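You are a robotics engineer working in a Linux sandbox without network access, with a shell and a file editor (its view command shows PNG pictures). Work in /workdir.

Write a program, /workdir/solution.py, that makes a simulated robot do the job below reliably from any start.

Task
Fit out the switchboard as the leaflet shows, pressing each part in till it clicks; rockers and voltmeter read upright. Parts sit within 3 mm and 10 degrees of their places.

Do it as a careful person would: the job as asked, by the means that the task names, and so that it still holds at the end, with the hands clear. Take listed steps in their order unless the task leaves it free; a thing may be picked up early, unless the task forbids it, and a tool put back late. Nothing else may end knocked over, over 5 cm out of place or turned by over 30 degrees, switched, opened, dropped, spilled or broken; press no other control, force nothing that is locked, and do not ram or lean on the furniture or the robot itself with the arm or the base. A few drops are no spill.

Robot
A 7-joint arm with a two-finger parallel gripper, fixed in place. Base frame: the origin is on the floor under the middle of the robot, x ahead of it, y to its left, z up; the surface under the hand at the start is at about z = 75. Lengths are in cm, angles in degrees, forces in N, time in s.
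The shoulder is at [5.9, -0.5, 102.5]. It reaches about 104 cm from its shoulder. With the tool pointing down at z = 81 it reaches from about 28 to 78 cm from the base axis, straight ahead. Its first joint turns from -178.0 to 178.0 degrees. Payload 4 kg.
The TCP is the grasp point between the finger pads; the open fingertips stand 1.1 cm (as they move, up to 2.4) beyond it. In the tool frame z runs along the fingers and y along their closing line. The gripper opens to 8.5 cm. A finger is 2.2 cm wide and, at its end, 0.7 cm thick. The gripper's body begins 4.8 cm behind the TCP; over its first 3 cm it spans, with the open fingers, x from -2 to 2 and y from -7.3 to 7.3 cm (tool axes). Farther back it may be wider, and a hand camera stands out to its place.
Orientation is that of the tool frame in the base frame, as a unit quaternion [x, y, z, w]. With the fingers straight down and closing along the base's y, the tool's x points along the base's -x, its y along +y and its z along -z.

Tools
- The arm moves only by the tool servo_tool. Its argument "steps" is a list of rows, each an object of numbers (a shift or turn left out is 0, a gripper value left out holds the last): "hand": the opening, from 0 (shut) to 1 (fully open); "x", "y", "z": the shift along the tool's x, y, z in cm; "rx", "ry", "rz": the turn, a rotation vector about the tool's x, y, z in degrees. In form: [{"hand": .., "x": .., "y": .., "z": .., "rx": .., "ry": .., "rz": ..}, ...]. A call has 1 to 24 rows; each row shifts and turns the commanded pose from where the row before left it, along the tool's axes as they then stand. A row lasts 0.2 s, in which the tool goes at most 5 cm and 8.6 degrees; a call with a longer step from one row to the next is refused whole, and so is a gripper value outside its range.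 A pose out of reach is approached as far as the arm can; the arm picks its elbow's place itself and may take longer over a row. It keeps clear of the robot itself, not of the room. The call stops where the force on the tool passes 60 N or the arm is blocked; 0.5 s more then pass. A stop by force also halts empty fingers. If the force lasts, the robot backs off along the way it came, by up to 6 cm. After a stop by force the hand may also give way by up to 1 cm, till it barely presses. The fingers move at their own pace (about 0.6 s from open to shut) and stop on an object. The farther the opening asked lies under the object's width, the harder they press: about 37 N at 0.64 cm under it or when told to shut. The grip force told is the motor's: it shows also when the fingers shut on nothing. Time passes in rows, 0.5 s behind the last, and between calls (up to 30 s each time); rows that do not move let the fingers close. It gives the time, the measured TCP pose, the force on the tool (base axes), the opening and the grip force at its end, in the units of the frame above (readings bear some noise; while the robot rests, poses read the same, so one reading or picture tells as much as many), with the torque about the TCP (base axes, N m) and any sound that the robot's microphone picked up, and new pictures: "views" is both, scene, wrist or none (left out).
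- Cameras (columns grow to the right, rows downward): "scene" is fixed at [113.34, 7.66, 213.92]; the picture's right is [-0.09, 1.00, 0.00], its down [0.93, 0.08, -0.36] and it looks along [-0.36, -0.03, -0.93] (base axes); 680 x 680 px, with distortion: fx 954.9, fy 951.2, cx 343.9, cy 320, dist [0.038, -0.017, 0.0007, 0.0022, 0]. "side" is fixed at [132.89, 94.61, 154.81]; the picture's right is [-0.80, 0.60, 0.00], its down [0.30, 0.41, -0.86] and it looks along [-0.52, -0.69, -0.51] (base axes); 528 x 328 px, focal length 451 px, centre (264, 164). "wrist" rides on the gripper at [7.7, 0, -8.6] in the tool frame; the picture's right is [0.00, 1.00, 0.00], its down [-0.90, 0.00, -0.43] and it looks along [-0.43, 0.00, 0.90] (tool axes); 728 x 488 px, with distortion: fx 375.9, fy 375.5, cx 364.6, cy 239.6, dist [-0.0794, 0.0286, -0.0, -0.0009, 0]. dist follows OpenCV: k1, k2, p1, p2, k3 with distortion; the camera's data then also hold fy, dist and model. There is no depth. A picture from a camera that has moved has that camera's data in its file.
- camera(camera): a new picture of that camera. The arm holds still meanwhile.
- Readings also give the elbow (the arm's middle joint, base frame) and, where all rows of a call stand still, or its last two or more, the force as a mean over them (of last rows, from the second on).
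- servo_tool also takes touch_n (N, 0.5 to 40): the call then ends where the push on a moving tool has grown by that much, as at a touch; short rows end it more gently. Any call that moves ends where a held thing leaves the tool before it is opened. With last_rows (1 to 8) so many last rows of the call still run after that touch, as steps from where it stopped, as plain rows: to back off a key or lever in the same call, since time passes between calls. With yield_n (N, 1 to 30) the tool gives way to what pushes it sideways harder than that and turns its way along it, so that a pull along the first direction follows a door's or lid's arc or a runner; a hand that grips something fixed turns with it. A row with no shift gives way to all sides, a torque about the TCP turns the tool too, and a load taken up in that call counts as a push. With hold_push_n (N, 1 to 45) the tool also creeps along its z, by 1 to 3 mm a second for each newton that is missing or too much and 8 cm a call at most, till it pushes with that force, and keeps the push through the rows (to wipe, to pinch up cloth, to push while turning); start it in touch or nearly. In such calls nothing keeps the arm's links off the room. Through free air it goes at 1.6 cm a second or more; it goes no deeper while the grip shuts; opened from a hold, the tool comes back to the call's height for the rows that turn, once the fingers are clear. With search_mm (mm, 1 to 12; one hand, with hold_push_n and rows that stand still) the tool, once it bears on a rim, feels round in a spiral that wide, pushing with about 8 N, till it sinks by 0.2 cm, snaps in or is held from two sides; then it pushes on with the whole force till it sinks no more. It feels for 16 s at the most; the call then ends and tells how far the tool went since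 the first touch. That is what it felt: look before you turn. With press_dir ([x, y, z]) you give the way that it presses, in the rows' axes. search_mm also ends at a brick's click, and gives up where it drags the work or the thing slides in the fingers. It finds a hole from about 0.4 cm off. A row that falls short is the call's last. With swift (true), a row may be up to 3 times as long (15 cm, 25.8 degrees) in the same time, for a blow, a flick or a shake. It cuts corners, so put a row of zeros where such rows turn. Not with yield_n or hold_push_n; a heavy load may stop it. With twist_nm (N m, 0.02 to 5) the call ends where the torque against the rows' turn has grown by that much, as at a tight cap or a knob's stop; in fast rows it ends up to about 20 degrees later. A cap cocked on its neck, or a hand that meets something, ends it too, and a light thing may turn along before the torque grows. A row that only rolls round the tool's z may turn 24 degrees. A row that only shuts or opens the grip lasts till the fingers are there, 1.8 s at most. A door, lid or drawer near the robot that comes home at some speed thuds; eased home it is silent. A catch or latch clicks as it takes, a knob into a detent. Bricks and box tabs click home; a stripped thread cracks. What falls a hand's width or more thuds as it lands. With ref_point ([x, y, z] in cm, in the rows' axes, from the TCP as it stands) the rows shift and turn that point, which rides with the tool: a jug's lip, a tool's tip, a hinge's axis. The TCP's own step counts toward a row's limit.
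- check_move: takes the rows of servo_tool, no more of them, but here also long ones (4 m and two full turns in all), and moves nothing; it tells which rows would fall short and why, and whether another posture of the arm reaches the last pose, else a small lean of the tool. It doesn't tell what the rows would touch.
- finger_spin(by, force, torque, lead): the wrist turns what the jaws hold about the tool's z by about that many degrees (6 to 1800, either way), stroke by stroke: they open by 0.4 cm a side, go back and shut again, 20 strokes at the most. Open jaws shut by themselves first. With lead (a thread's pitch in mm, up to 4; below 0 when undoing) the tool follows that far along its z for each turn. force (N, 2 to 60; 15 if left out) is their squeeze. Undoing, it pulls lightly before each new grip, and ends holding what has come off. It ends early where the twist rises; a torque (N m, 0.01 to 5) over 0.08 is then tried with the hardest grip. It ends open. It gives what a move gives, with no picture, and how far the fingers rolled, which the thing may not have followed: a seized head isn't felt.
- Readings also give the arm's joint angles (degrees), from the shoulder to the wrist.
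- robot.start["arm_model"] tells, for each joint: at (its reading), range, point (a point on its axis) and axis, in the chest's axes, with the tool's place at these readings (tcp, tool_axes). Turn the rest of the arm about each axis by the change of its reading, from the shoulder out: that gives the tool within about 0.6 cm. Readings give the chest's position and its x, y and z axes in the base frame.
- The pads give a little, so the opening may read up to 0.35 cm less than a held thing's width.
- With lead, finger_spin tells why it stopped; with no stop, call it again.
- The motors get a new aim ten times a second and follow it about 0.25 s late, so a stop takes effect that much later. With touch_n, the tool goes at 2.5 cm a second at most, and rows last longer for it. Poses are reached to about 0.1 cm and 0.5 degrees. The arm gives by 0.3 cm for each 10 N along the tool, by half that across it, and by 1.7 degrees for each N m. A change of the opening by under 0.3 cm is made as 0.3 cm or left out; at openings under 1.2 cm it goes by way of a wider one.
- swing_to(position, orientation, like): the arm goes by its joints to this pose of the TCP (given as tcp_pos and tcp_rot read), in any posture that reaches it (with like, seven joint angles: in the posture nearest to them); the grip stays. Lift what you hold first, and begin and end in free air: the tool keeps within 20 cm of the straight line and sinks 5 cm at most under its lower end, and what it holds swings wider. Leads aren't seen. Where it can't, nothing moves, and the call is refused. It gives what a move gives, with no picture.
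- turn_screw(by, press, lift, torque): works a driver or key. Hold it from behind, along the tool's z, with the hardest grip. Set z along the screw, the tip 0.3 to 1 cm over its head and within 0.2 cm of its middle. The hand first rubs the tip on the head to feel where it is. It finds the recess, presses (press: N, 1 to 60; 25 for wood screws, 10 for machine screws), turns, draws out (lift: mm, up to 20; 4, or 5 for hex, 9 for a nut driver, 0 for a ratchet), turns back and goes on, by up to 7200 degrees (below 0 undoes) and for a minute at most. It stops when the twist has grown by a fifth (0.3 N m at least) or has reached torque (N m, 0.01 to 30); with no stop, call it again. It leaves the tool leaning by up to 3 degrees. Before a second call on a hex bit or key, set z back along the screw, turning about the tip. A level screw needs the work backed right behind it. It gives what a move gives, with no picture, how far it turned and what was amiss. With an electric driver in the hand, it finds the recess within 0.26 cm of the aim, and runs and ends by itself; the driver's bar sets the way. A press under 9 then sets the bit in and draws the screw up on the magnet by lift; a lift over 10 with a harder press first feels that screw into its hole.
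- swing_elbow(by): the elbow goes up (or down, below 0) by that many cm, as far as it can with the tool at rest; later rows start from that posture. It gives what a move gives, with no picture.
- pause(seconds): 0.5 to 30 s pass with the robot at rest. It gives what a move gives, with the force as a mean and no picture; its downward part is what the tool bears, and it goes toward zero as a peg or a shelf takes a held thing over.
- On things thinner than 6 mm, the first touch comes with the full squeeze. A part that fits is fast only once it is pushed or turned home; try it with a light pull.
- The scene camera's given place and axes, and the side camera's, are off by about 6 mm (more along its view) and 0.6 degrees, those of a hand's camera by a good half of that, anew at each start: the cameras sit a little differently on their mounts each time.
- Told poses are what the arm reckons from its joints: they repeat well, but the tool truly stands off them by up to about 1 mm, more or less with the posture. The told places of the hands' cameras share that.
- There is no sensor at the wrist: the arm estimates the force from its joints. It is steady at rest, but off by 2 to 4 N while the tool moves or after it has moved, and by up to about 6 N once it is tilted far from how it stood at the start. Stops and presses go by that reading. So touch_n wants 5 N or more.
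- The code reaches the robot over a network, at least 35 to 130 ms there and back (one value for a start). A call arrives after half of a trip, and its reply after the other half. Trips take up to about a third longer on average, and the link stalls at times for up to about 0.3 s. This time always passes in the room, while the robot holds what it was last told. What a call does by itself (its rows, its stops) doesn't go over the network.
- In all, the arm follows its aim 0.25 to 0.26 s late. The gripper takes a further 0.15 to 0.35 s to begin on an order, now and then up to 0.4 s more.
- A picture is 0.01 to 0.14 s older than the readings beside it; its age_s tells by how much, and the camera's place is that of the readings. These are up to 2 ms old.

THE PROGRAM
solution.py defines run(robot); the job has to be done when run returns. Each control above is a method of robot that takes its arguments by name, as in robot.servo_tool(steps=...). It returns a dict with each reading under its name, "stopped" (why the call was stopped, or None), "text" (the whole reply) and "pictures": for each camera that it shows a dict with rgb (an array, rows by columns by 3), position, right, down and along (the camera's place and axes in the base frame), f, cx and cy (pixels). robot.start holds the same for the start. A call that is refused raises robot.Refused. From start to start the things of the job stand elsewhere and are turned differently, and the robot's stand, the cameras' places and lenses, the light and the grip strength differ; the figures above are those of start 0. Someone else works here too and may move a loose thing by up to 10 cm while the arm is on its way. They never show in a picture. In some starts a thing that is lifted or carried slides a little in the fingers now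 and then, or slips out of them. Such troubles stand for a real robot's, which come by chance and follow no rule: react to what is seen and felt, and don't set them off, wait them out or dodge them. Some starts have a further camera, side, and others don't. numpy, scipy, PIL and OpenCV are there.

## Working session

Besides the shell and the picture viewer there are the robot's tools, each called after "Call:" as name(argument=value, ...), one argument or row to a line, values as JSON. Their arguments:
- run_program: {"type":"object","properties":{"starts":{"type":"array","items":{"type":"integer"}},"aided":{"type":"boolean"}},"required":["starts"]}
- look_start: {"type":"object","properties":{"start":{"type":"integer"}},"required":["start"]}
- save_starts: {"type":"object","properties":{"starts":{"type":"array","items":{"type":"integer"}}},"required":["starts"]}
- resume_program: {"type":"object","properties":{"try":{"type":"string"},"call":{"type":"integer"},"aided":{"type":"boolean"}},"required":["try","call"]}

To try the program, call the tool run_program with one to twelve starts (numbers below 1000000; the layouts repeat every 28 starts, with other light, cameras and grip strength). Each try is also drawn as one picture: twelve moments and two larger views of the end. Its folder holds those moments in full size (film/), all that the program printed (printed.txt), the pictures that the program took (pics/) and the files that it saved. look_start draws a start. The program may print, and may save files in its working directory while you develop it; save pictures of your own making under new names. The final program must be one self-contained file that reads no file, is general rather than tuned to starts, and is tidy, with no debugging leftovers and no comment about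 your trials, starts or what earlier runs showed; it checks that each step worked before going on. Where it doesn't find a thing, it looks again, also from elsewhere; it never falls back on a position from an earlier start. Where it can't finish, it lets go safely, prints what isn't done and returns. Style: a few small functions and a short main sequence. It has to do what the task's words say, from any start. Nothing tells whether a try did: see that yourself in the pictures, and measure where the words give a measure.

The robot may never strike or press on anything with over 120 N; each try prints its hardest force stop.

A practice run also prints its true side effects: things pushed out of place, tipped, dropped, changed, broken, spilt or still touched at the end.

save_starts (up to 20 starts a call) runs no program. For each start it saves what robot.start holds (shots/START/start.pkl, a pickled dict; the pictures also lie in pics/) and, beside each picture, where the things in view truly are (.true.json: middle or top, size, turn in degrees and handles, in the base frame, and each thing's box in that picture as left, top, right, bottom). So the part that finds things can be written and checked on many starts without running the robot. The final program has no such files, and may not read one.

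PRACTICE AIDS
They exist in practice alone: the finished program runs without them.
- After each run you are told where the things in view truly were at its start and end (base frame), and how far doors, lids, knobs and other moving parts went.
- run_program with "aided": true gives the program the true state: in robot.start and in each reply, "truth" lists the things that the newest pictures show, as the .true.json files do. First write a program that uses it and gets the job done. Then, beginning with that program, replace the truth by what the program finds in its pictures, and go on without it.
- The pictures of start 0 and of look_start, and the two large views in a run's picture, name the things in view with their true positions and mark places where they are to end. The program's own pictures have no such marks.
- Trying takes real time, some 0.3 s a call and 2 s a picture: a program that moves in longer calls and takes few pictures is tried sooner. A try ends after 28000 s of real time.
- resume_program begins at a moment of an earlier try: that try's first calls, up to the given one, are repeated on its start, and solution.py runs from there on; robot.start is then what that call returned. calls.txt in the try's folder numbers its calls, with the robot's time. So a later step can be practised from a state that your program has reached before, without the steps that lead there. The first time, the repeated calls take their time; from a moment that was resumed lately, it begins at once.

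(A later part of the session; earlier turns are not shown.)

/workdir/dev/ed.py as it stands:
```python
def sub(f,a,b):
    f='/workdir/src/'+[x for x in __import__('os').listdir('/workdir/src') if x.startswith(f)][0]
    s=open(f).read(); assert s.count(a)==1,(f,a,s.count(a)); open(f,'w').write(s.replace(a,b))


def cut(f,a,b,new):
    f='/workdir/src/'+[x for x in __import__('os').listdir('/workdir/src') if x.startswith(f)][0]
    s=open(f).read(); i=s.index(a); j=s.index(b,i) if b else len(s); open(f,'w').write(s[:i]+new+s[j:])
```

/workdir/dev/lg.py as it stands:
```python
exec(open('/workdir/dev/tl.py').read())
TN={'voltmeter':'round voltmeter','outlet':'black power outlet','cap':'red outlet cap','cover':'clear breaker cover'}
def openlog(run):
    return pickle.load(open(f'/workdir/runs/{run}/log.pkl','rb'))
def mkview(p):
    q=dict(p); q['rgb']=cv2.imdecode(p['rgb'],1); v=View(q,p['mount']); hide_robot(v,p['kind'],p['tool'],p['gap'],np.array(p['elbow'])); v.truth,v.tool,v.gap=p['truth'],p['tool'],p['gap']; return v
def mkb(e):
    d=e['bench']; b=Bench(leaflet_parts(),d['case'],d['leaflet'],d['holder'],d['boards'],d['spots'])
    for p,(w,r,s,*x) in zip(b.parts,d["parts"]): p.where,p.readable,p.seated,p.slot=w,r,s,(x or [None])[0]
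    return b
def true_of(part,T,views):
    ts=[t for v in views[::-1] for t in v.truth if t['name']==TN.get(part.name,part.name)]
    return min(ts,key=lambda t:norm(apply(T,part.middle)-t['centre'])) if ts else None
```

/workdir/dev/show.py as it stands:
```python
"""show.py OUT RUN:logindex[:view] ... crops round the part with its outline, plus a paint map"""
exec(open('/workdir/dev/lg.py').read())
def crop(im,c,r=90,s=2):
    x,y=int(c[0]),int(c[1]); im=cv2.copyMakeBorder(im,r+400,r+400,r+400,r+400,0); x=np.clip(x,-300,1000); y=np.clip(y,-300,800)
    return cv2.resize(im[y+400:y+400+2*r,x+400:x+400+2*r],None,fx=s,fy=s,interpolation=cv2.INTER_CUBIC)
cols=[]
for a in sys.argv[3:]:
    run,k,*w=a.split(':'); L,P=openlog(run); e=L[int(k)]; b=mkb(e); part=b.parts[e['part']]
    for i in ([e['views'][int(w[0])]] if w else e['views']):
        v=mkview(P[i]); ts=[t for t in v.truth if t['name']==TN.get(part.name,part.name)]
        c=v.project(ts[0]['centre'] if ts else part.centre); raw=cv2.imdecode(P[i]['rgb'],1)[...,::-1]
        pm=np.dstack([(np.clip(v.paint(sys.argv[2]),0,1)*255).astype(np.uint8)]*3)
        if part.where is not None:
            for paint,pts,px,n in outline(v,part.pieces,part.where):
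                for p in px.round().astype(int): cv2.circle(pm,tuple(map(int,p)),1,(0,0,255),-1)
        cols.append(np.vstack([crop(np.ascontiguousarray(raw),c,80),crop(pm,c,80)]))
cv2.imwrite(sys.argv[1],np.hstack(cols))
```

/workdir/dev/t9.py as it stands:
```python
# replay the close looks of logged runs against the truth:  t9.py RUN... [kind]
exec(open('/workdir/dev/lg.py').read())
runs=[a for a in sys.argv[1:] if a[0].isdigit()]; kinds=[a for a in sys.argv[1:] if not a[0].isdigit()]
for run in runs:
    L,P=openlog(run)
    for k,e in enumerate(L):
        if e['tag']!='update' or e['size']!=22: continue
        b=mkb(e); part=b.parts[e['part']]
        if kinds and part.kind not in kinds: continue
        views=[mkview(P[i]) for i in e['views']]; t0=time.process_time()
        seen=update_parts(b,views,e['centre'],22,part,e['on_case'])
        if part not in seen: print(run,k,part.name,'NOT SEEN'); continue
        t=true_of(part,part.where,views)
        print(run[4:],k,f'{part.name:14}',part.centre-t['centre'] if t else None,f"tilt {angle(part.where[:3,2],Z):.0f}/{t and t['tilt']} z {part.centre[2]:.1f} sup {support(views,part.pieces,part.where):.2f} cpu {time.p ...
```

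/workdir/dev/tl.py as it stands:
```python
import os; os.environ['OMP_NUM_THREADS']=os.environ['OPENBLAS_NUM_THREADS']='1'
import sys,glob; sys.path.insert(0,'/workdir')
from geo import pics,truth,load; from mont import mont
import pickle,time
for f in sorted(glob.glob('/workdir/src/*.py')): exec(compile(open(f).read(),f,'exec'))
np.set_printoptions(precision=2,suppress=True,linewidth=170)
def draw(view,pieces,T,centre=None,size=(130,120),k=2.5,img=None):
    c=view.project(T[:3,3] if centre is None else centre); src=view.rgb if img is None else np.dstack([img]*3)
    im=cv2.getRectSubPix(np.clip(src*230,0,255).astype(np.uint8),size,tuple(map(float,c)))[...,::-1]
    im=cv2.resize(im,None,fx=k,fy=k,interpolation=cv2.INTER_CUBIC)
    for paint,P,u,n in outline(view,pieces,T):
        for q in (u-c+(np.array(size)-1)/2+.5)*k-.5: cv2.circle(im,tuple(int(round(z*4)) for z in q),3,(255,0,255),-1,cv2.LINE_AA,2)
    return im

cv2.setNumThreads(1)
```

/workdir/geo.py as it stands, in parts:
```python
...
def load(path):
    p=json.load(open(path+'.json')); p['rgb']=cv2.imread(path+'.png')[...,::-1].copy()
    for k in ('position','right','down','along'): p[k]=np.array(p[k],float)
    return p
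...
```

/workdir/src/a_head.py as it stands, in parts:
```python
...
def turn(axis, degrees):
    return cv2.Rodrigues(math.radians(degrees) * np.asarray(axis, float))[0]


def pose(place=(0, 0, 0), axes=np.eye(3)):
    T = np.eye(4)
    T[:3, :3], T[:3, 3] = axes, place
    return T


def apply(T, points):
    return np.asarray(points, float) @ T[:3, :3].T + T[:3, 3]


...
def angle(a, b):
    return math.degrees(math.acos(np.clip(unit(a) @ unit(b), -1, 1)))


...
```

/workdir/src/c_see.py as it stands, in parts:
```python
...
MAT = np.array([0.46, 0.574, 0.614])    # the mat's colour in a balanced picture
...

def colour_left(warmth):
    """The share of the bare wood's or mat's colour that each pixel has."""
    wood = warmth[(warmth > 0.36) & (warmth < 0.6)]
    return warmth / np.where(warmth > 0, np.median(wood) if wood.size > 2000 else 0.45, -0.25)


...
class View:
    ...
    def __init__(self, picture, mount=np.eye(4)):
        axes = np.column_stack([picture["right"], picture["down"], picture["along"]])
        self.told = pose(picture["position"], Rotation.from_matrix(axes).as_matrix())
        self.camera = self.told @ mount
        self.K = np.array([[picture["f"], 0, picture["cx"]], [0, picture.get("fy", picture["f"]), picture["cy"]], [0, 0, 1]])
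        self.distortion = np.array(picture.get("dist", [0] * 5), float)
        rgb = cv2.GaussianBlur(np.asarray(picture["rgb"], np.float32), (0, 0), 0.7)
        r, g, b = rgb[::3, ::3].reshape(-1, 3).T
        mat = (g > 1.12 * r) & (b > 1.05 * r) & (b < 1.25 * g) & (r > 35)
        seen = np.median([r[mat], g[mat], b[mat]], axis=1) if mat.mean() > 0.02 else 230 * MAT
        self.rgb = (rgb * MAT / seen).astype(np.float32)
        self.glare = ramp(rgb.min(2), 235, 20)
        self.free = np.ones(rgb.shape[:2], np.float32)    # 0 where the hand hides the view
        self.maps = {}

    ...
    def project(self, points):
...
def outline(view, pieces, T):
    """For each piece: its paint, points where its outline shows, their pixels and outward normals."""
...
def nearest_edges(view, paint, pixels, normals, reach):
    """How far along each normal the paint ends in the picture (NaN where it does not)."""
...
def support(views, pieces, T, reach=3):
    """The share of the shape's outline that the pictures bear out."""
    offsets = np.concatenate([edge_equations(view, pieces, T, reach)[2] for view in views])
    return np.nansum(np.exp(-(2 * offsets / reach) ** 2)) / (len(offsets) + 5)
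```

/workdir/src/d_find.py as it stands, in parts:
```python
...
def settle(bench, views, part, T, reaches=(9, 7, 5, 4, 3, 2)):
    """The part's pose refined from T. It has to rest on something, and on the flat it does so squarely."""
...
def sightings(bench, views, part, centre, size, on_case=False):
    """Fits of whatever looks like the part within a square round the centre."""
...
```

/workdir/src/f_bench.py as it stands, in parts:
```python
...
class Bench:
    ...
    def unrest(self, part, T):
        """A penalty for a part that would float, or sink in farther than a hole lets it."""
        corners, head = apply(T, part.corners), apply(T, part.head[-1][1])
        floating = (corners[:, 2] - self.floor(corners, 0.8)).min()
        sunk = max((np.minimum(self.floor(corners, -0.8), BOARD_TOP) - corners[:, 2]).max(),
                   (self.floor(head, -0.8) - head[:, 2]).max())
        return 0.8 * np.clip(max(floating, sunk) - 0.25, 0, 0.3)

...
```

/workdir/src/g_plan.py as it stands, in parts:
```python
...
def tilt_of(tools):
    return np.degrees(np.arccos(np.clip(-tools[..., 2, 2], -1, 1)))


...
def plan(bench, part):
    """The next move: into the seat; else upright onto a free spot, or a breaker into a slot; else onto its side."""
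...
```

```bash
cd /workdir; cat geo.py | head -40; cat > dev/t12.py <<'E'
exec(open('/workdir/dev/lg.py').read())
def old(rgb):
    r,g,b=rgb[::3,::3].reshape(-1,3).T
    mat=(g>1.12*r)&(b>1.05*r)&(b<1.25*g)&(r>35)
    return np.median([r[mat],g[mat],b[mat]],axis=1) if mat.mean()>0.02 else np.full(3,np.nan)
def new(rgb):
    pixels=cv2.resize(rgb,None,fx=0.2,fy=0.2,interpolation=cv2.INTER_AREA).reshape(-1,3)
    r,g,b=pixels.T
    warmth=np.where((r>35)&(abs(b-g)<0.2*g),r/(b+1),9)
    m=warmth<1.1*np.percentile(warmth,3)
    return np.median(pixels[m],axis=0),m.mean()
if sys.argv[1]=='shots':
  for s in sorted(map(int,os.listdir('shots'))):
    st=pickle.load(open(f'shots/{s}/start.pkl','rb')); o=[]
    for cam in ('scene','wrist'):
        rgb=cv2.GaussianBlur(np.asarray(st['pictures'][cam]['rgb'],np.float32),(0,0),0.7); a=old(rgb); b,m=new(rgb)
        o.append(f"{cam} {a[0]/a[1]:.2f} {a[2]/a[1]:.2f} {a[1]:3.0f} | {b[0]/b[1]:.2f} {b[2]/b[1]:.2f} {b[1]:3.0f} {m:.2f}")
    print(s,*o)
else:
  for run in sys.argv[1:]:
    L,P=openlog(run); out=[]
    for p in P:
        if p['kind']!='wrist': continue
        rgb=cv2.GaussianBlur(cv2.imdecode(p['rgb'],1).astype(np.float32),(0,0),0.7)
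        seen,m=new(rgb); out.append([m,*seen,*(seen/old(rgb))])
    out=np.array(out); q=[0,5,50,95,100]
    print(run,'share',np.percentile(out[:,0],[0,50]),'r/g',np.percentile(out[:,1]/out[:,2],q),'b/g',np.percentile(out[:,3]/out[:,2],q),'g new/old',np.percentile(out[:,5],q))
E
python3 dev/t12.py shots; python3 dev/t12.py $(ls runs | grep -E '^01[48]')
```

```text
import numpy as np, cv2, json, pickle
def proj(p,P):
    P=np.asarray(P,float); d=P-np.asarray(p['position'])
    z=d@np.asarray(p['along']); x=d@np.asarray(p['right'])/z; y=d@np.asarray(p['down'])/z
    k1,k2,p1,p2,k3=p.get('dist',[0]*5)
    r=x*x+y*y; g=1+k1*r+k2*r*r+k3*r**3
    xd=x*g+2*p1*x*y+p2*(r+2*x*x); yd=y*g+p1*(r+2*y*y)+2*p2*x*y
    return np.stack([p['f']*xd+p['cx'],p.get('fy',p['f'])*yd+p['cy']],-1)
def ortho(p,c,ex,ey,w,h,s):
    u,v=np.meshgrid((np.arange(int(w*s))+.5)/s-w/2,(np.arange(int(h*s))+.5)/s-h/2)
    P=np.asarray(c)+u[...,None]*np.asarray(ex)+v[...,None]*np.asarray(ey)
    q=proj(p,P).astype(np.float32)
    return cv2.remap(p['rgb'],q[...,0],q[...,1],cv2.INTER_CUBIC)
def load(path):
    p=json.load(open(path+'.json')); p['rgb']=cv2.imread(path+'.png')[...,::-1].copy()
    for k in ('position','right','down','along'): p[k]=np.array(p[k],float)
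    return p
def truth(s):
    T={}
    for c in ['scene','wrist','side']:
        try:
            for t in json.load(open(f'/workdir/shots/{s}/pics/000_{c}.true.json'))['things']: T[(t['name'],tuple(t['centre']))]=t
        except Exception: pass
    return list(T.values())
def pics(path):
    P=pickle.load(open(path,'rb'))
    for p in P:
        if p['rgb'].ndim<3: p['rgb']=cv2.imdecode(p['rgb'],1)
    return P
0 scene 0.78 1.07 151 | 0.78 1.07 151 0.47 wrist 0.78 1.09 158 | 0.78 1.09 159 0.44
1 scene 0.84 1.00 106 | 0.84 1.00 106 0.40 wrist 0.75 1.06 110 | 0.75 1.06 111 0.38
2 scene 0.83 1.05 156 | 0.83 1.05 156 0.44 wrist 0.84 1.00 141 | 0.84 1.00 141 0.18
3 scene 0.81 1.05 148 | 0.81 1.05 148 0.43 wrist 0.81 1.06 155 | 0.81 1.06 156 0.24
4 scene 0.79 1.04 131 | 0.80 1.04 131 0.46 wrist 0.80 1.03 140 | 0.80 1.03 141 0.34
5 scene 0.83 1.05 166 | 0.83 1.05 166 0.43 wrist 0.79 1.09 141 | 0.79 1.09 141 0.43
6 scene 0.84 1.01 199 | 0.84 1.01 199 0.48 wrist 0.85 1.08 165 | 0.85 1.08 165 0.36
7 scene 0.78 1.09 174 | 0.78 1.09 175 0.48 wrist 0.77 1.10 128 | 0.77 1.10 129 0.40
8 scene 0.79 1.03 135 | 0.79 1.03 135 0.47 wrist 0.79 1.02 134 | 0.79 1.02 134 0.40
9 scene 0.83 1.03 151 | 0.83 1.03 151 0.48 wrist 0.80 1.03 169 | 0.80 1.03 169 0.47
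10 scene 0.83 1.05 128 | 0.83 1.05 128 0.46 wrist 0.76 1.08 122 | 0.76 1.08 122 0.40
11 scene 0.83 0.98 149 | 0.83 0.98 149 0.39 wrist 0.85 0.96 127 | 0.85 0.96 128 0.43
12 scene 0.77 1.08 138 | 0.77 1.08 139 0.40 wrist 0.77 1.08 125 | 0.77 1.08 125 0.42
13 scene 0.79 1.07 126 | 0.78 1.07 127 0.46 wrist 0.79 1.09 132 | 0.79 1.09 132 0.45
14 scene 0.83 1.01 149 | 0.83 1.01 149 0.49 wrist 0.86 0.99 176 | 0.86 0.99 176 0.41
15 scene 0.78 1.04 148 | 0.79 1.04 149 0.46 wrist 0.78 1.04 141 | 0.78 1.04 142 0.44
16 scene 0.79 1.05 113 | 0.79 1.05 113 0.47 wrist 0.81 1.06 126 | 0.81 1.06 126 0.46
17 scene 0.82 1.09 161 | 0.82 1.09 161 0.46 wrist 0.82 1.07 165 | 0.82 1.07 166 0.41
18 scene 0.80 1.02 128 | 0.80 1.03 128 0.45 wrist 0.71 1.11 123 | 0.70 1.12 124 0.38
19 scene 0.80 1.05 129 | 0.80 1.04 129 0.47 wrist 0.81 1.03 136 | 0.81 1.03 136 0.39
20 scene 0.87 1.00 161 | 0.87 1.00 161 0.42 wrist 0.83 1.04 145 | 0.83 1.04 145 0.40
21 scene 0.81 1.06 139 | 0.81 1.06 139 0.49 wrist 0.77 1.10 128 | 0.77 1.10 129 0.32
22 scene 0.81 1.00 138 | 0.81 1.00 138 0.46 wrist 0.83 1.02 120 | 0.83 1.01 121 0.37
23 scene 0.86 1.05 157 | 0.86 1.05 156 0.47 wrist 0.88 1.01 163 | 0.88 1.01 162 0.22
24 scene 0.77 1.05 140 | 0.77 1.05 140 0.47 wrist 0.83 1.03 128 | 0.83 1.03 128 0.40
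25 scene 0.80 1.04 158 | 0.80 1.04 158 0.41 wrist 0.86 1.00 160 | 0.87 1.00 160 0.38
26 scene 0.86 1.00 157 | 0.87 1.00 157 0.43 wrist 0.81 1.03 133 | 0.81 1.03 133 0.31
27 scene 0.80 1.00 127 | 0.80 1.00 127 0.44 wrist 0.81 1.01  96 | 0.81 1.01  96 0.38
28 scene 0.80 1.08 142 | 0.80 1.08 142 0.46 wrist 0.85 1.04 122 | 0.85 1.04 122 0.50
29 scene 0.83 1.02 138 | 0.83 1.02 138 0.40 wrist 0.85 1.01 135 | 0.85 1.01 135 0.38
30 scene 0.83 0.99 169 | 0.83 0.99 169 0.46 wrist 0.82 1.01 174 | 0.82 1.01 174 0.47
31 scene 0.78 1.04 138 | 0.78 1.04 138 0.53 wrist 0.72 1.08 117 | 0.72 1.08 118 0.29
32 scene 0.76 1.08 136 | 0.76 1.08 136 0.42 wrist 0.76 1.06 146 | 0.76 1.06 146 0.47
33 scene 0.79 1.06 138 | 0.79 1.06 138 0.46 wrist 0.80 1.04 127 | 0.80 1.04 127 0.34
34 scene 0.78 1.03 159 | 0.78 1.03 159 0.47 wrist 0.78 1.03 157 | 0.78 1.03 157 0.41
35 scene 0.79 1.05 159 | 0.79 1.05 159 0.47 wrist 0.77 1.03 146 | 0.77 1.04 146 0.39
36 scene 0.78 1.08 137 | 0.78 1.08 137 0.47 wrist 0.82 1.06 150 | 0.82 1.05 151 0.41
37 scene 0.82 1.09 150 | 0.82 1.09 151 0.49 wrist 0.81 1.10 180 | 0.81 1.10 180 0.38
38 scene 0.84 1.02 160 | 0.84 1.02 160 0.46 wrist 0.83 1.04 158 | 0.83 1.04 158 0.36
39 scene 0.82 1.03 154 | 0.82 1.03 154 0.49 wrist 0.83 1.02 152 | 0.83 1.02 152 0.44
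40 scene 0.74 1.10 127 | 0.74 1.10 127 0.43 wrist 0.80 1.05 136 | 0.80 1.05 136 0.44
41 scene 0.76 1.10 145 | 0.76 1.10 145 0.46 wrist 0.80 1.10 137 | 0.80 1.10 138 0.24
42 scene 0.80 1.09 136 | 0.80 1.09 136 0.49 wrist 0.77 1.11 105 | 0.77 1.11 105 0.45
43 scene 0.80 1.09 129 | 0.80 1.09 129 0.47 wrist 0.76 1.12 129 | 0.76 1.12 129 0.40
44 scene 0.80 1.03 139 | 0.80 1.03 139 0.46 wrist 0.79 1.05 157 | 0.79 1.05 157 0.47
45 scene 0.88 0.97 128 | 0.88 0.97 128 0.40 wrist 0.83 1.02 134 | 0.83 1.02 134 0.39
46 scene 0.79 1.06 147 | 0.79 1.06 147 0.45 wrist 0.78 1.08 132 | 0.78 1.08 133 0.29
47 scene 0.78 1.05 126 | 0.78 1.05 126 0.47 wrist 0.79 1.05 100 | 0.79 1.05 100 0.39
48 scene 0.77 1.06 135 | 0.77 1.06 135 0.46 wrist 0.80 1.05 134 | 0.80 1.05 134 0.43
49 scene 0.83 1.05 160 | 0.83 1.05 160 0.46 wrist 0.83 1.04 134 | 0.83 1.04 134 0.27
50 scene 0.82 1.07 159 | 0.82 1.07 159 0.50 wrist 0.79 1.09 153 | 0.79 1.09 154 0.26
51 scene 0.77 1.09 152 | 0.77 1.09 152 0.50 wrist nan nan nan | 0.93 0.97 128 0.28
52 scene 0.77 1.09 145 | 0.77 1.08 145 0.49 wrist 0.82 1.03 157 | 0.82 1.03 157 0.43
53 scene 0.77 1.05 132 | 0.77 1.05 133 0.45 wrist 0.78 1.06 117 | 0.78 1.06 117 0.49
54 scene 0.81 0.98 148 | 0.81 0.98 148 0.42 wrist 0.82 0.97 128 | 0.83 0.97 128 0.42
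55 scene 0.80 1.07 144 | 0.80 1.07 144 0.52 wrist 0.87 1.05 144 | 0.87 1.05 144 0.38
58 scene 0.79 1.09 143 | 0.79 1.09 143 0.51 wrist 0.76 1.08 129 | 0.75 1.08 129 0.24
61 scene 0.84 0.95 131 | 0.84 0.95 131 0.47 wrist 0.83 1.04 110 | 0.83 1.04 110 0.26
62 scene 0.77 1.04 143 | 0.77 1.04 144 0.47 wrist 0.80 1.08 143 | 0.80 1.08 143 0.41
66 scene 0.81 1.07 137 | 0.81 1.07 137 0.36 wrist 0.80 1.07 145 | 0.80 1.07 145 0.40
69 scene 0.78 1.07 165 | 0.78 1.08 166 0.48 wrist 0.78 1.07 151 | 0.78 1.07 151 0.32
74 scene 0.81 1.01 128 | 0.81 1.01 128 0.39 wrist 0.81 1.02 133 | 0.81 1.02 133 0.33
77 scene 0.82 1.02 117 | 0.82 1.02 118 0.50 wrist 0.81 1.04 128 | 0.81 1.04 128 0.27
83 scene 0.82 1.03 131 | 0.82 1.03 132 0.44 wrist 0.86 1.00 135 | 0.86 1.00 134 0.41
900 scene 0.78 1.05 161 | 0.78 1.05 162 0.38 wrist 0.79 1.04 130 | 0.79 1.04 130 0.38
901 scene 0.80 1.07 165 | 0.80 1.07 165 0.40 wrist 0.80 1.08 153 | 0.80 1.08 154 0.33
902 scene 0.85 1.01 135 | 0.85 1.01 136 0.44 wrist 0.83 1.03 131 | 0.83 1.03 131 0.24
903 scene 0.80 1.03 137 | 0.80 1.03 137 0.48 wrist 0.76 1.05 143 | 0.76 1.05 144 0.42
904 scene 0.80 1.05 148 | 0.80 1.05 149 0.46 wrist 0.79 1.04 120 | 0.79 1.04 120 0.30
905 scene 0.76 1.15 128 | 0.76 1.15 128 0.50 wrist 0.77 1.13 125 | 0.77 1.13 125 0.43
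906 scene 0.88 1.00 119 | 0.88 1.00 119 0.45 wrist 0.84 1.02 119 | 0.83 1.02 119 0.39
907 scene 0.77 1.11 137 | 0.77 1.11 138 0.45 wrist 0.76 1.10 138 | 0.76 1.10 139 0.37
908 scene 0.77 1.06 130 | 0.77 1.06 130 0.44 wrist 0.77 1.04 150 | 0.78 1.04 150 0.43
909 scene 0.78 1.03 133 | 0.78 1.03 133 0.47 wrist 0.80 1.03 153 | 0.79 1.03 153 0.21
910 scene 0.82 1.01 142 | 0.82 1.01 142 0.45 wrist 0.83 1.01 144 | 0.83 1.01 144 0.43
911 scene 0.77 1.09 140 | 0.77 1.09 140 0.47 wrist 0.79 1.05 121 | 0.79 1.05 121 0.50
912 scene 0.78 1.07 165 | 0.78 1.07 165 0.47 wrist 0.79 1.06 161 | 0.79 1.06 162 0.50
913 scene 0.83 1.01 136 | 0.83 1.00 136 0.46 wrist 0.82 1.03 148 | 0.82 1.03 148 0.23
914 scene 0.76 1.05 121 | 0.76 1.05 122 0.46 wrist 0.82 1.05 147 | 0.82 1.05 147 0.26
915 scene 0.82 1.05 123 | 0.82 1.05 123 0.45 wrist 0.83 1.04 130 | 0.83 1.04 130 0.47
916 scene 0.88 1.01 165 | 0.88 1.01 165 0.45 wrist 0.82 1.04 143 | 0.82 1.04 143 0.43
917 scene 0.76 1.14 134 | 0.76 1.14 134 0.44 wrist 0.75 1.17 116 | 0.74 1.17 117 0.30
918 scene 0.83 1.02 122 | 0.83 1.02 122 0.48 wrist 0.79 1.05 106 | 0.79 1.05 106 0.38
919 scene 0.84 1.01 137 | 0.84 1.01 137 0.36 wrist 0.85 1.00 152 | 0.85 1.00 152 0.41
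920 scene 0.78 1.07 147 | 0.78 1.07 147 0.46 wrist 0.78 1.07 148 | 0.78 1.07 148 0.40
921 scene 0.83 1.06 131 | 0.83 1.06 131 0.47 wrist 0.83 1.04 143 | 0.83 1.04 143 0.45
922 scene 0.76 1.11 155 | 0.76 1.11 155 0.47 wrist 0.76 1.12 128 | 0.75 1.12 129 0.27
923 scene 0.80 1.07 135 | 0.80 1.07 136 0.44 wrist 0.76 1.08 159 | 0.76 1.08 159 0.41
924 scene 0.82 1.05 156 | 0.82 1.05 156 0.35 wrist 0.80 1.08 143 | 0.80 1.08 143 0.39
925 scene 0.84 1.03 174 | 0.84 1.03 174 0.42 wrist 0.85 1.02 161 | 0.85 1.02 161 0.40
926 scene 0.86 1.02 167 | 0.86 1.02 167 0.43 wrist 0.85 1.04 173 | 0.85 1.04 173 0.20
927 scene 0.79 1.00 135 | 0.79 1.00 135 0.43 wrist 0.80 1.00 133 | 0.80 1.00 133 0.37
928 scene 0.81 1.04 136 | 0.81 1.04 136 0.49 wrist 0.80 1.07 114 | 0.80 1.07 114 0.40
929 scene 0.81 1.04 135 | 0.81 1.04 135 0.45 wrist 0.78 1.08 127 | 0.78 1.08 127 0.29
930 scene 0.78 1.12 130 | 0.78 1.12 130 0.47 wrist 0.81 1.07 129 | 0.81 1.07 130 0.42
931 scene 0.80 1.03 150 | 0.80 1.03 150 0.47 wrist 0.82 1.02 141 | 0.82 1.02 141 0.46
932 scene 0.82 1.06 155 | 0.82 1.06 155 0.39 wrist 0.80 1.08 120 | 0.80 1.08 120 0.45
933 scene 0.87 1.03 154 | 0.87 1.03 155 0.43 wrist 0.83 1.06 152 | 0.83 1.06 152 0.42
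934 scene 0.81 1.05 171 | 0.81 1.05 171 0.43 wrist 0.78 1.07 162 | 0.78 1.07 162 0.36
935 scene 0.78 1.07 128 | 0.78 1.07 128 0.44 wrist 0.75 1.11 131 | 0.75 1.11 131 0.41
936 scene 0.82 1.01 160 | 0.82 1.01 160 0.45 wrist 0.81 1.03 157 | 0.81 1.03 157 0.42
937 scene 0.73 1.12 142 | 0.73 1.12 143 0.45 wrist 0.73 1.12 134 | 0.73 1.12 135 0.39
938 scene 0.76 1.07 136 | 0.76 1.07 136 0.48 wrist 0.77 1.03 134 | 0.77 1.03 134 0.44
939 scene 0.80 1.07 133 | 0.79 1.07 133 0.45 wrist 0.80 1.08 117 | 0.80 1.08 117 0.48
014_start14 share [0.11 0.35] r/g [0.84 0.84 0.86 0.87 0.87] b/g [0.98 0.99 0.99 0.99 1.  ] g new/old [0.98 1.   1.   1.   1.01]
014_start5 share [0.11 0.34] r/g [0.78 0.78 0.79 0.8  0.8 ] b/g [1.07 1.07 1.08 1.09 1.09] g new/old [1.   1.   1.   1.01 1.02]
014_start6 share [0.07 0.3 ] r/g [0.82 0.83 0.84 0.85 0.86] b/g [1.06 1.07 1.08 1.08 1.08] g new/old [0.99 1.   1.   1.01 1.03]
018_start29 share [0.09 0.3 ] r/g [0.84 0.84 0.85 0.86 0.87] b/g [1.   1.   1.01 1.02 1.02] g new/old [0.99 1.   1.   1.   1.01]
018_start30 share [0.05 0.34] r/g [0.81 0.81 0.82 0.83 0.85] b/g [1.   1.01 1.01 1.01 1.02] g new/old [1.   1.   1.   1.01 1.02]
018_start31 share [0.05 0.32] r/g [0.71 0.71 0.72 0.73 0.73] b/g [1.07 1.07 1.08 1.09 1.09] g new/old [0.99 1.   1.01 1.03 1.05]
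018_start32 share [0.04 0.33] r/g [0.76 0.76 0.77 0.78 0.79] b/g [1.04 1.05 1.06 1.07 1.07] g new/old [0.98 1.   1.   1.02 1.03]
018_start35 share [0.04 0.32] r/g [0.76 0.77 0.77 0.78 0.79] b/g [1.03 1.03 1.04 1.04 1.04] g new/old [0.99 1.   1.   1.02 1.24]
018_start36 share [0.13 0.33] r/g [0.8  0.8  0.82 0.83 0.84] b/g [1.05 1.05 1.06 1.08 1.08] g new/old [0.99 1.   1.   1.02 1.05]
018_start44 share [0.12 0.34] r/g [0.78 0.78 0.79 0.8  0.8 ] b/g [1.05 1.05 1.05 1.06 1.06] g new/old [1.   1.   1.   1.01 1.01]
018_start46 share [0.21 0.45] r/g [0.77 0.78 0.78 0.78 0.79] b/g [1.07 1.07 1.08 1.08 1.09] g new/old [1.   1.   1.   1.01 1.01]
018_start49 share [0.09 0.33] r/g [0.82 0.82 0.83 0.84 0.84] b/g [1.04 1.04 1.04 1.05 1.05] g new/old [0.99 1.   1.   1.01 1.03]
018_start51 share [0.19 0.37] r/g [0.93 0.93 0.93 0.94 0.94] b/g [0.97 0.97 0.97 0.97 0.98] g new/old [nan nan nan nan nan]
018_start53 share [0.04 0.31] r/g [0.78 0.78 0.78 0.79 0.81] b/g [1.04 1.05 1.06 1.06 1.07] g new/old [1.   1.   1.   1.02 1.05]
018_start54 share [0.14 0.36] r/g [0.81 0.82 0.82 0.83 0.83] b/g [0.96 0.96 0.97 0.97 0.97] g new/old [1.   1.   1.   1.   1.01]
```

```bash
cd /workdir; cat > /tmp/e.py <<'E'
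exec(open('/workdir/dev/ed.py').read())
sub('c_','''def colour_left(warmth):''','''def mat_colour(rgb):
    """The mat is the coolest large area in any picture of the bench, whatever the camera's colour cast."""
    pixels = cv2.resize(rgb, None, fx=0.2, fy=0.2, interpolation=cv2.INTER_AREA).reshape(-1, 3) + 0.1
    r, g, b = pixels.T
    warmth = np.where((r > 35) & (abs(b - g) < 0.25 * g), r / b, 9)
    return np.median(pixels[warmth < 1.1 * np.percentile(warmth, 2)], axis=0)


def colour_left(warmth):''')
cut('c_','        r, g, b = rgb[::3, ::3]','        self.glare','''        self.rgb = (rgb * MAT / mat_colour(rgb)).astype(np.float32)
''')
E
python3 /tmp/e.py; sed -i 's/b,m=new(rgb)/b,m=mat_colour(rgb),0/; s/seen,m=new(rgb)/seen,m=mat_colour(rgb),0/' dev/t12.py; python3 dev/t12.py $(ls runs | grep -E '^01[458]') | cut -c1-170; python3 dev/t9.py 018_start51
```

```text
014_start14 share [0. 0.] r/g [0.84 0.84 0.86 0.87 0.87] b/g [0.98 0.99 0.99 0.99 1.  ] g new/old [0.98 1.   1.   1.   1.01]
014_start5 share [0. 0.] r/g [0.78 0.78 0.79 0.8  0.8 ] b/g [1.07 1.08 1.08 1.09 1.09] g new/old [1.   1.   1.   1.01 1.02]
014_start6 share [0. 0.] r/g [0.82 0.83 0.84 0.85 0.86] b/g [1.06 1.07 1.08 1.08 1.09] g new/old [1.   1.   1.   1.01 1.03]
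015_start10 share [0. 0.] r/g [0.76 0.76 0.76 0.77 0.78] b/g [1.07 1.07 1.08 1.09 1.09] g new/old [0.98 1.   1.   1.02 1.04]
015_start11 share [0. 0.] r/g [0.84 0.84 0.85 0.85 0.89] b/g [0.96 0.96 0.96 0.97 0.97] g new/old [0.94 1.   1.   1.   1.01]
015_start12 share [0. 0.] r/g [0.75 0.76 0.77 0.78 0.78] b/g [1.08 1.08 1.09 1.09 1.1 ] g new/old [1.   1.   1.   1.04 1.07]
015_start13 share [0. 0.] r/g [0.79 0.79 0.8  0.81 0.83] b/g [1.07 1.07 1.08 1.09 1.1 ] g new/old [1.   1.   1.01 1.04 1.11]
015_start15 share [0. 0.] r/g [0.77 0.77 0.78 0.79 0.79] b/g [1.03 1.04 1.04 1.05 1.05] g new/old [0.98 1.   1.   1.01 1.02]
015_start17 share [0. 0.] r/g [0.81 0.81 0.82 0.83 0.84] b/g [1.06 1.07 1.07 1.07 1.08] g new/old [1.   1.   1.   1.01 1.03]
015_start19 share [0. 0.] r/g [0.8  0.81 0.81 0.82 0.83] b/g [1.02 1.02 1.03 1.03 1.03] g new/old [1.   1.   1.   1.01 1.02]
015_start20 share [0. 0.] r/g [0.81 0.82 0.83 0.84 0.85] b/g [1.04 1.04 1.04 1.05 1.05] g new/old [1.   1.   1.   1.01 1.04]
015_start22 share [0. 0.] r/g [0.82 0.82 0.83 0.84 0.86] b/g [0.99 1.   1.01 1.02 1.02] g new/old [1.   1.   1.   1.01 1.02]
015_start24 share [0. 0.] r/g [0.83 0.83 0.84 0.85 0.85] b/g [1.02 1.02 1.03 1.03 1.04] g new/old [1.   1.   1.   1.01 1.07]
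015_start27 share [0. 0.] r/g [0.81 0.81 0.82 0.83 0.85] b/g [0.99 0.99 1.   1.01 1.02] g new/old [0.99 1.   1.   1.03 1.05]
015_start9 share [0. 0.] r/g [0.78 0.79 0.8  0.81 0.81] b/g [1.03 1.03 1.03 1.04 1.05] g new/old [1.   1.   1.   1.03 1.05]
018_start29 share [0. 0.] r/g [0.84 0.84 0.85 0.86 0.87] b/g [1.   1.   1.01 1.02 1.02] g new/old [0.99 1.   1.   1.   1.01]
018_start30 share [0. 0.] r/g [0.81 0.81 0.82 0.83 0.86] b/g [1.   1.01 1.01 1.01 1.02] g new/old [0.99 1.   1.   1.01 1.02]
018_start31 share [0. 0.] r/g [0.71 0.71 0.72 0.73 0.74] b/g [1.07 1.07 1.08 1.09 1.09] g new/old [0.99 1.   1.01 1.03 1.06]
018_start32 share [0. 0.] r/g [0.76 0.76 0.77 0.77 0.79] b/g [1.04 1.05 1.06 1.07 1.07] g new/old [0.98 1.   1.   1.02 1.04]
018_start35 share [0. 0.] r/g [0.76 0.77 0.77 0.78 0.79] b/g [1.03 1.03 1.03 1.04 1.04] g new/old [0.99 1.   1.   1.02 1.24]
018_start36 share [0. 0.] r/g [0.8  0.8  0.82 0.83 0.83] b/g [1.05 1.05 1.06 1.08 1.08] g new/old [1.   1.   1.   1.02 1.06]
018_start44 share [0. 0.] r/g [0.78 0.78 0.79 0.8  0.8 ] b/g [1.05 1.05 1.05 1.06 1.06] g new/old [1.   1.   1.   1.01 1.02]
018_start46 share [0. 0.] r/g [0.77 0.78 0.78 0.78 0.79] b/g [1.07 1.07 1.08 1.08 1.09] g new/old [1.   1.   1.   1.01 1.01]
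018_start49 share [0. 0.] r/g [0.82 0.83 0.83 0.84 0.84] b/g [1.04 1.04 1.04 1.04 1.05] g new/old [0.99 1.   1.   1.01 1.03]
018_start51 share [0. 0.] r/g [0.93 0.93 0.93 0.94 0.94] b/g [0.97 0.97 0.97 0.97 0.98] g new/old [nan nan nan nan nan]
018_start53 share [0. 0.] r/g [0.78 0.78 0.79 0.79 0.81] b/g [1.04 1.05 1.06 1.06 1.07] g new/old [1.   1.   1.   1.02 1.05]
018_start54 share [0. 0.] r/g [0.81 0.82 0.82 0.83 0.83] b/g [0.96 0.96 0.97 0.97 0.97] g new/old [1.   1.   1.   1.   1.01]
start51 2 voltmeter      [ 0.04 -0.02 -0.01] tilt 0/0 z 77.4 sup 0.67 cpu 3.3
start51 5 voltmeter      [-0.04 -0.04 -0.01] tilt 0/0 z 77.4 sup 0.74 cpu 1.7
start51 7 voltmeter      [ 0.01 -0.05 -0.01] tilt 0/0 z 77.4 sup 0.69 cpu 2.1
start51 9 voltmeter      [-0.03 -0.04 -0.01] tilt 0/0 z 77.4 sup 0.73 cpu 2.5
start51 12 voltmeter      [ 0.09  0.03 -0.01] tilt 0/0 z 77.4 sup 0.84 cpu 2.4
start51 15 voltmeter      [ 0.03 -0.   -0.01] tilt 0/0 z 77.4 sup 0.88 cpu 2.5
start51 18 voltmeter      [-0.01 -0.05 -0.01] tilt 0/0 z 77.4 sup 0.68 cpu 2.7
start51 20 voltmeter      [-0.03 -0.05 -0.01] tilt 0/0 z 77.4 sup 0.69 cpu 2.7
start51 22 voltmeter      [ 0.02 -0.02 -0.01] tilt 0/0 z 77.4 sup 0.75 cpu 2.7
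start51 24 voltmeter      [-0.   -0.04 -0.01] tilt 0/0 z 77.4 sup 0.72 cpu 2.3
018_start51 33 voltmeter NOT SEEN
start51 41 voltmeter      [ 0.06  0.02 -0.01] tilt 0/0 z 77.4 sup 0.86 cpu 2.1
start51 44 voltmeter      [ 0.04 -0.01 -0.01] tilt 0/0 z 77.4 sup 0.88 cpu 2.1
```

```bash
cd /workdir; grep -vE '^ *[0-9.]+ +#' runs/018_start46/trace.txt | head -40 | cut -c1-220; python3 dev/show.py v/b.png black 018_start46:21 018_start46:22 018_start46:23
```

```text
  30.2 update 0 None size 44 cpu 9.0 ['orange breaker', 'red breaker', 'red breaker', 'orange breaker', 'blue breaker', 'cover'] 
  45.4 update 1 None size 44 cpu 12.5 ['cap', 'outlet', 'green rocker', 'white rocker', 'red rocker', 'yellow rocker', 'voltmeter', 'blue rocker'] 
  61.9 update 2 voltmeter size 22 cpu 2.7 seen [-0.05  0.04 -0.01] tilt 0/0 yaw -5/-114
  61.9 PLAN 3 voltmeter seat X w3.7+1.5 tilt 23>23 readable True tip [ 0.03 -0.05  0.77] pick [ 38.51 -67.45  80.56] place [ 50.99 -60.6   81.9 ] cpu 0.9
  70.0 hover 4 sup 0.79 [-0.05  0.04 -0.01] tilt 0/0 yaw -115/-114
  70.0 refit 5 [-0.05  0.04 -0.01] tilt 0/0 yaw -116/-114
  77.4 SETBACK voltmeter <run_path>.Setback: it slipped out
  85.9 update 6 voltmeter size 22 cpu 2.6 seen [-0.08  0.09  0.05] tilt 76/76 yaw -60/-80
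  91.7 update 7 voltmeter size 22 cpu 1.7 seen [-0.06  0.08  0.05] tilt 76/76 yaw -59/-80
  91.7 PLAN 8 voltmeter mat Y w3.7+1.5 tilt 23>52 readable False tip [-0.31 -0.31  0.3 ] pick [ 39.13 -59.68  78.58] place [ 63.86 -37.15  79.36] cpu 2.7
 103.4 hover 9 sup 0.48 [-0.06  0.08  0.05] tilt 76/76 yaw -59/-80
 103.4 refit 10 [-0.06  0.11  0.05] tilt 76/76 yaw -60/-80
 116.1 carried 11 sup 0.61 case 0.97 [0.02 0.05 0.12] tilt 0/1 yaw 30/-43
 132.8 update 12 voltmeter size 22 cpu 1.2 seen [-0.06 -0.04 -0.01] tilt 0/0 yaw -4/-43
 132.8 PLAN 13 voltmeter mat X w3.7+1.5 tilt 38>38 readable True tip [ 0.17 -0.29  0.19] pick [ 63.65 -37.59  79.68] place [ 63.5  -36.53  79.24] cpu 3.9
 143.6 hover 14 sup 0.62 [-0.06 -0.04 -0.01] tilt 0/0 yaw -42/-43
 143.6 refit 15 [-0.06 -0.05 -0.01] tilt 0/0 yaw -44/-43
 156.8 carried 16 sup 0.31 case 0.95 [-0.01 -0.03  0.07] tilt 76/76 yaw 172/173
 171.4 update 17 voltmeter size 22 cpu 2.3 seen [-0.04 -0.03  0.05] tilt 76/76 yaw -1/172
 171.4 PLAN 18 voltmeter mat X w3.7+1.5 tilt 34>45 readable False tip [-0.01  0.03 -0.11] pick [ 64.1  -37.07  79.58] place [ 62.7  -37.12  79.18] cpu 1.9
 183.6 hover 19 sup 0.33 [-0.04 -0.03  0.05] tilt 76/76 yaw -1/172
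 183.6 refit 20 [-0.05 -0.03  0.05] tilt 76/76 yaw -1/172
 190.7 SETBACK voltmeter <run_path>.Setback: it slipped out
 198.0 update 21 voltmeter size 22 cpu 2.2 NOT SEEN [ 6.33 -4.22  0.44] tilt 77/158 yaw 22/-48
 205.0 update 22 voltmeter size 44 cpu 2.0 NOT SEEN ?
 205.0 update 23 voltmeter size 44 cpu 3.2 NOT SEEN ?
 224.2 update 24 voltmeter size 44 cpu 3.3 NOT SEEN ?
 224.2 update 25 voltmeter size 44 cpu 3.2 NOT SEEN ?
 236.6 update 26 voltmeter size 44 cpu 1.7 NOT SEEN ?
 236.6 update 27 voltmeter size 44 cpu 3.3 NOT SEEN ?
 245.7 update 28 voltmeter size 44 cpu 1.8 NOT SEEN ?
 245.7 update 29 voltmeter size 44 cpu 2.3 NOT SEEN ?
 254.5 update 30 voltmeter size 44 cpu 3.9 NOT SEEN ?
 254.5 update 31 voltmeter size 44 cpu 3.8 NOT SEEN ?
 269.9 update 32 voltmeter size 44 cpu 2.2 NOT SEEN ?
 269.9 update 33 voltmeter size 44 cpu 2.4 NOT SEEN ?
 279.0 update 34 voltmeter size 44 cpu 2.0 NOT SEEN ?
 279.0 update 35 voltmeter size 44 cpu 2.6 NOT SEEN ?
 290.1 update 36 voltmeter size 44 cpu 1.4 NOT SEEN ?
 290.1 update 37 voltmeter size 44 cpu 1.9 NOT SEEN ?
```

View /workdir/v/b.png

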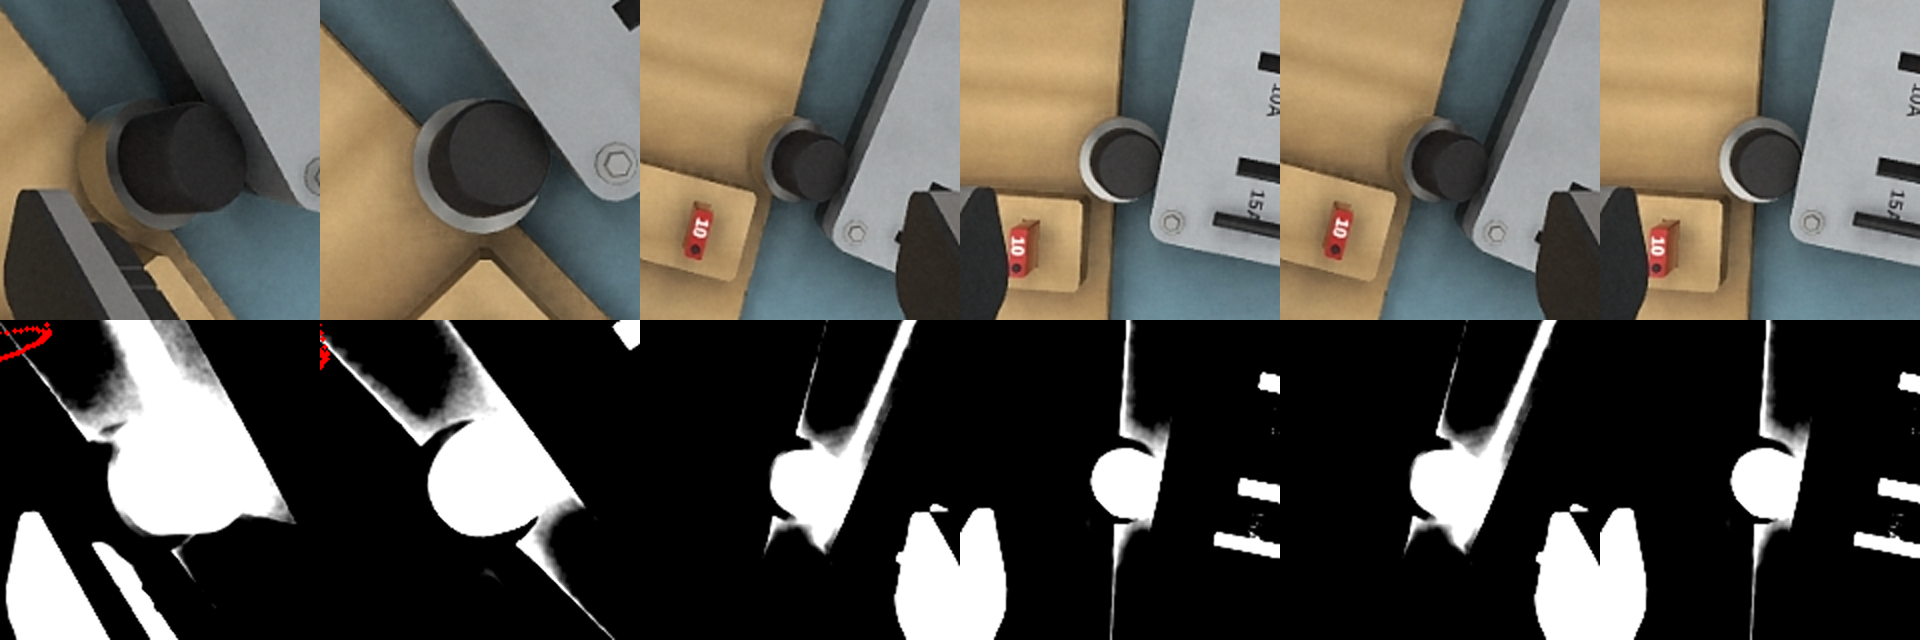

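```bash
cd /workdir; cat > /tmp/t.py <<'E'
exec(open('/workdir/dev/lg.py').read())
L,P=openlog('018_start46')
for k in (21,22):
    e=L[k]; b=mkb(e); part=b.parts[e['part']]; views=[mkview(P[i]) for i in e['views']]
    t=[t for t in views[0].truth if 'volt' in t['name']][0]; print(k,t)
    for f in sightings(b,views,part,e['centre'],e['size']):
        c=apply(f.pose,part.middle); print('  ',f'{f.score:.2f}',c-t['centre'],f'{angle(f.pose[:3,2],Z):.0f}', f'{support(views,part.pieces,f.pose):.2f} unrest {b.unrest(part,f.pose):.2f}')
    # from truth
    best_=None
    for yaw in range(0,360,30):
        R=turn(Z,yaw)@turn(Y,t['tilt']); T=pose(np.array(t['centre'])-R@part.middle,R)
        f=settle(b,views,part,T)
        if best_ is None or f.score>best_.score: best_=f
    f=best_; c=apply(f.pose,part.middle); print('  truth',f'{f.score:.2f}',c-t['centre'],f'{angle(f.pose[:3,2],Z):.0f}', f'{support(views,part.pieces,f.pose):.2f} unrest {b.unrest(part,f.pose):.2f}')
    for v in views:
        print('     ',[(paint,len(px),round(float(np.nansum(np.exp(-(2*nearest_edges(v,paint,px,n,3)/3)**2))),1)) for paint,pts,px,n in outline(v,part.pieces,f.pose)])
    part.where=f.pose; part.readable=False
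    t0=time.process_time(); m=plan(b,part); print(m and (m.cost,m.final,tilt_of(part.where@m.hold),tilt_of(m.goal@m.hold),m.goal[2,2]),time.process_time()-t0)
    for v in views:
        print([ (v.rgb[int(p[1]),int(p[0])]).round(2) for p in v.project(apply(f.pose,[[0,0,-1.76],[0.8,0,-1.76]]))])
E
python3 /tmp/t.py
```

```text
21 {'name': 'round voltmeter', 'centre': [57.0, -38.1, 77.2], 'size': [3.7, 3.7, 3.0], 'yaw': -48.0, 'tilt': 158, 'foot_top_z': [75.1, 79.3]}
   0.32 [15.41  2.37  0.44] 76 0.21 unrest 0.00
   0.27 [13.14  3.26  0.44] 76 0.16 unrest 0.00
   0.21 [-0.21 -0.79  3.29] 0 0.07 unrest 0.00
   0.17 [ 0.62 -1.89  3.54] 76 0.06 unrest 0.00
   0.22 [  4.36 -11.68   3.55] 76 0.11 unrest 0.00
   0.27 [  5.58 -13.34   3.55] 76 0.16 unrest 0.00
   0.19 [ 2.59 -9.48  3.54] 76 0.08 unrest 0.00
   0.20 [ 0.79 -7.15  3.54] 76 0.09 unrest 0.00
  truth 0.41 [-0.01  0.02 -0.08] 170 0.45 unrest 0.00
      [('metal', 41, 6.6), ('black', 62, 15.1)]
      [('metal', 70, 45.8), ('black', 62, 40.0)]
None 1.152061093
[array([0.19, 0.18, 0.19], dtype=float32), array([0.18, 0.17, 0.17], dtype=float32)]
[array([0.23, 0.22, 0.21], dtype=float32), array([0.22, 0.21, 0.2 ], dtype=float32)]
22 {'name': 'round voltmeter', 'centre': [57.0, -38.1, 77.2], 'size': [3.7, 3.7, 3.0], 'yaw': -48.0, 'tilt': 158, 'foot_top_z': [75.1, 79.3]}
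   0.42 [13.21  3.56  0.45] 76 0.32 unrest 0.00
   0.42 [13.24  3.59  0.45] 76 0.31 unrest 0.00
   0.20 [-0.07 -1.59  3.54] 76 0.09 unrest 0.00
   0.19 [-1.84 -4.19  3.54] 76 0.08 unrest 0.00
   0.19 [  6.57 -13.7    3.29] 0 0.05 unrest 0.00
   0.34 [  8.37 -17.39   3.54] 76 0.24 unrest 0.00
   0.26 [ 2.07 -8.97  3.54] 76 0.15 unrest 0.00
   0.20 [  4.3  -10.12   3.29] 0 0.06 unrest 0.00
   0.20 [ 1.25 -6.03  3.29] 0 0.06 unrest 0.00
  truth 0.54 [-0.03 -0.08  0.16] 165 0.58 unrest 0.00
      [('metal', 54, 14.1), ('black', 62, 33.1)]
      [('metal', 70, 46.9), ('black', 62, 53.1)]
(np.float64(1.7142240988809527), False, np.float64(23.42351688989577), np.float64(66.50000000000003), np.float64(0.24192189559966767)) 2.7714495560000003
[array([0.23, 0.22, 0.22], dtype=float32), array([0.24, 0.23, 0.23], dtype=float32)]
[array([0.26, 0.24, 0.24], dtype=float32), array([0.27, 0.26, 0.26], dtype=float32)]
```

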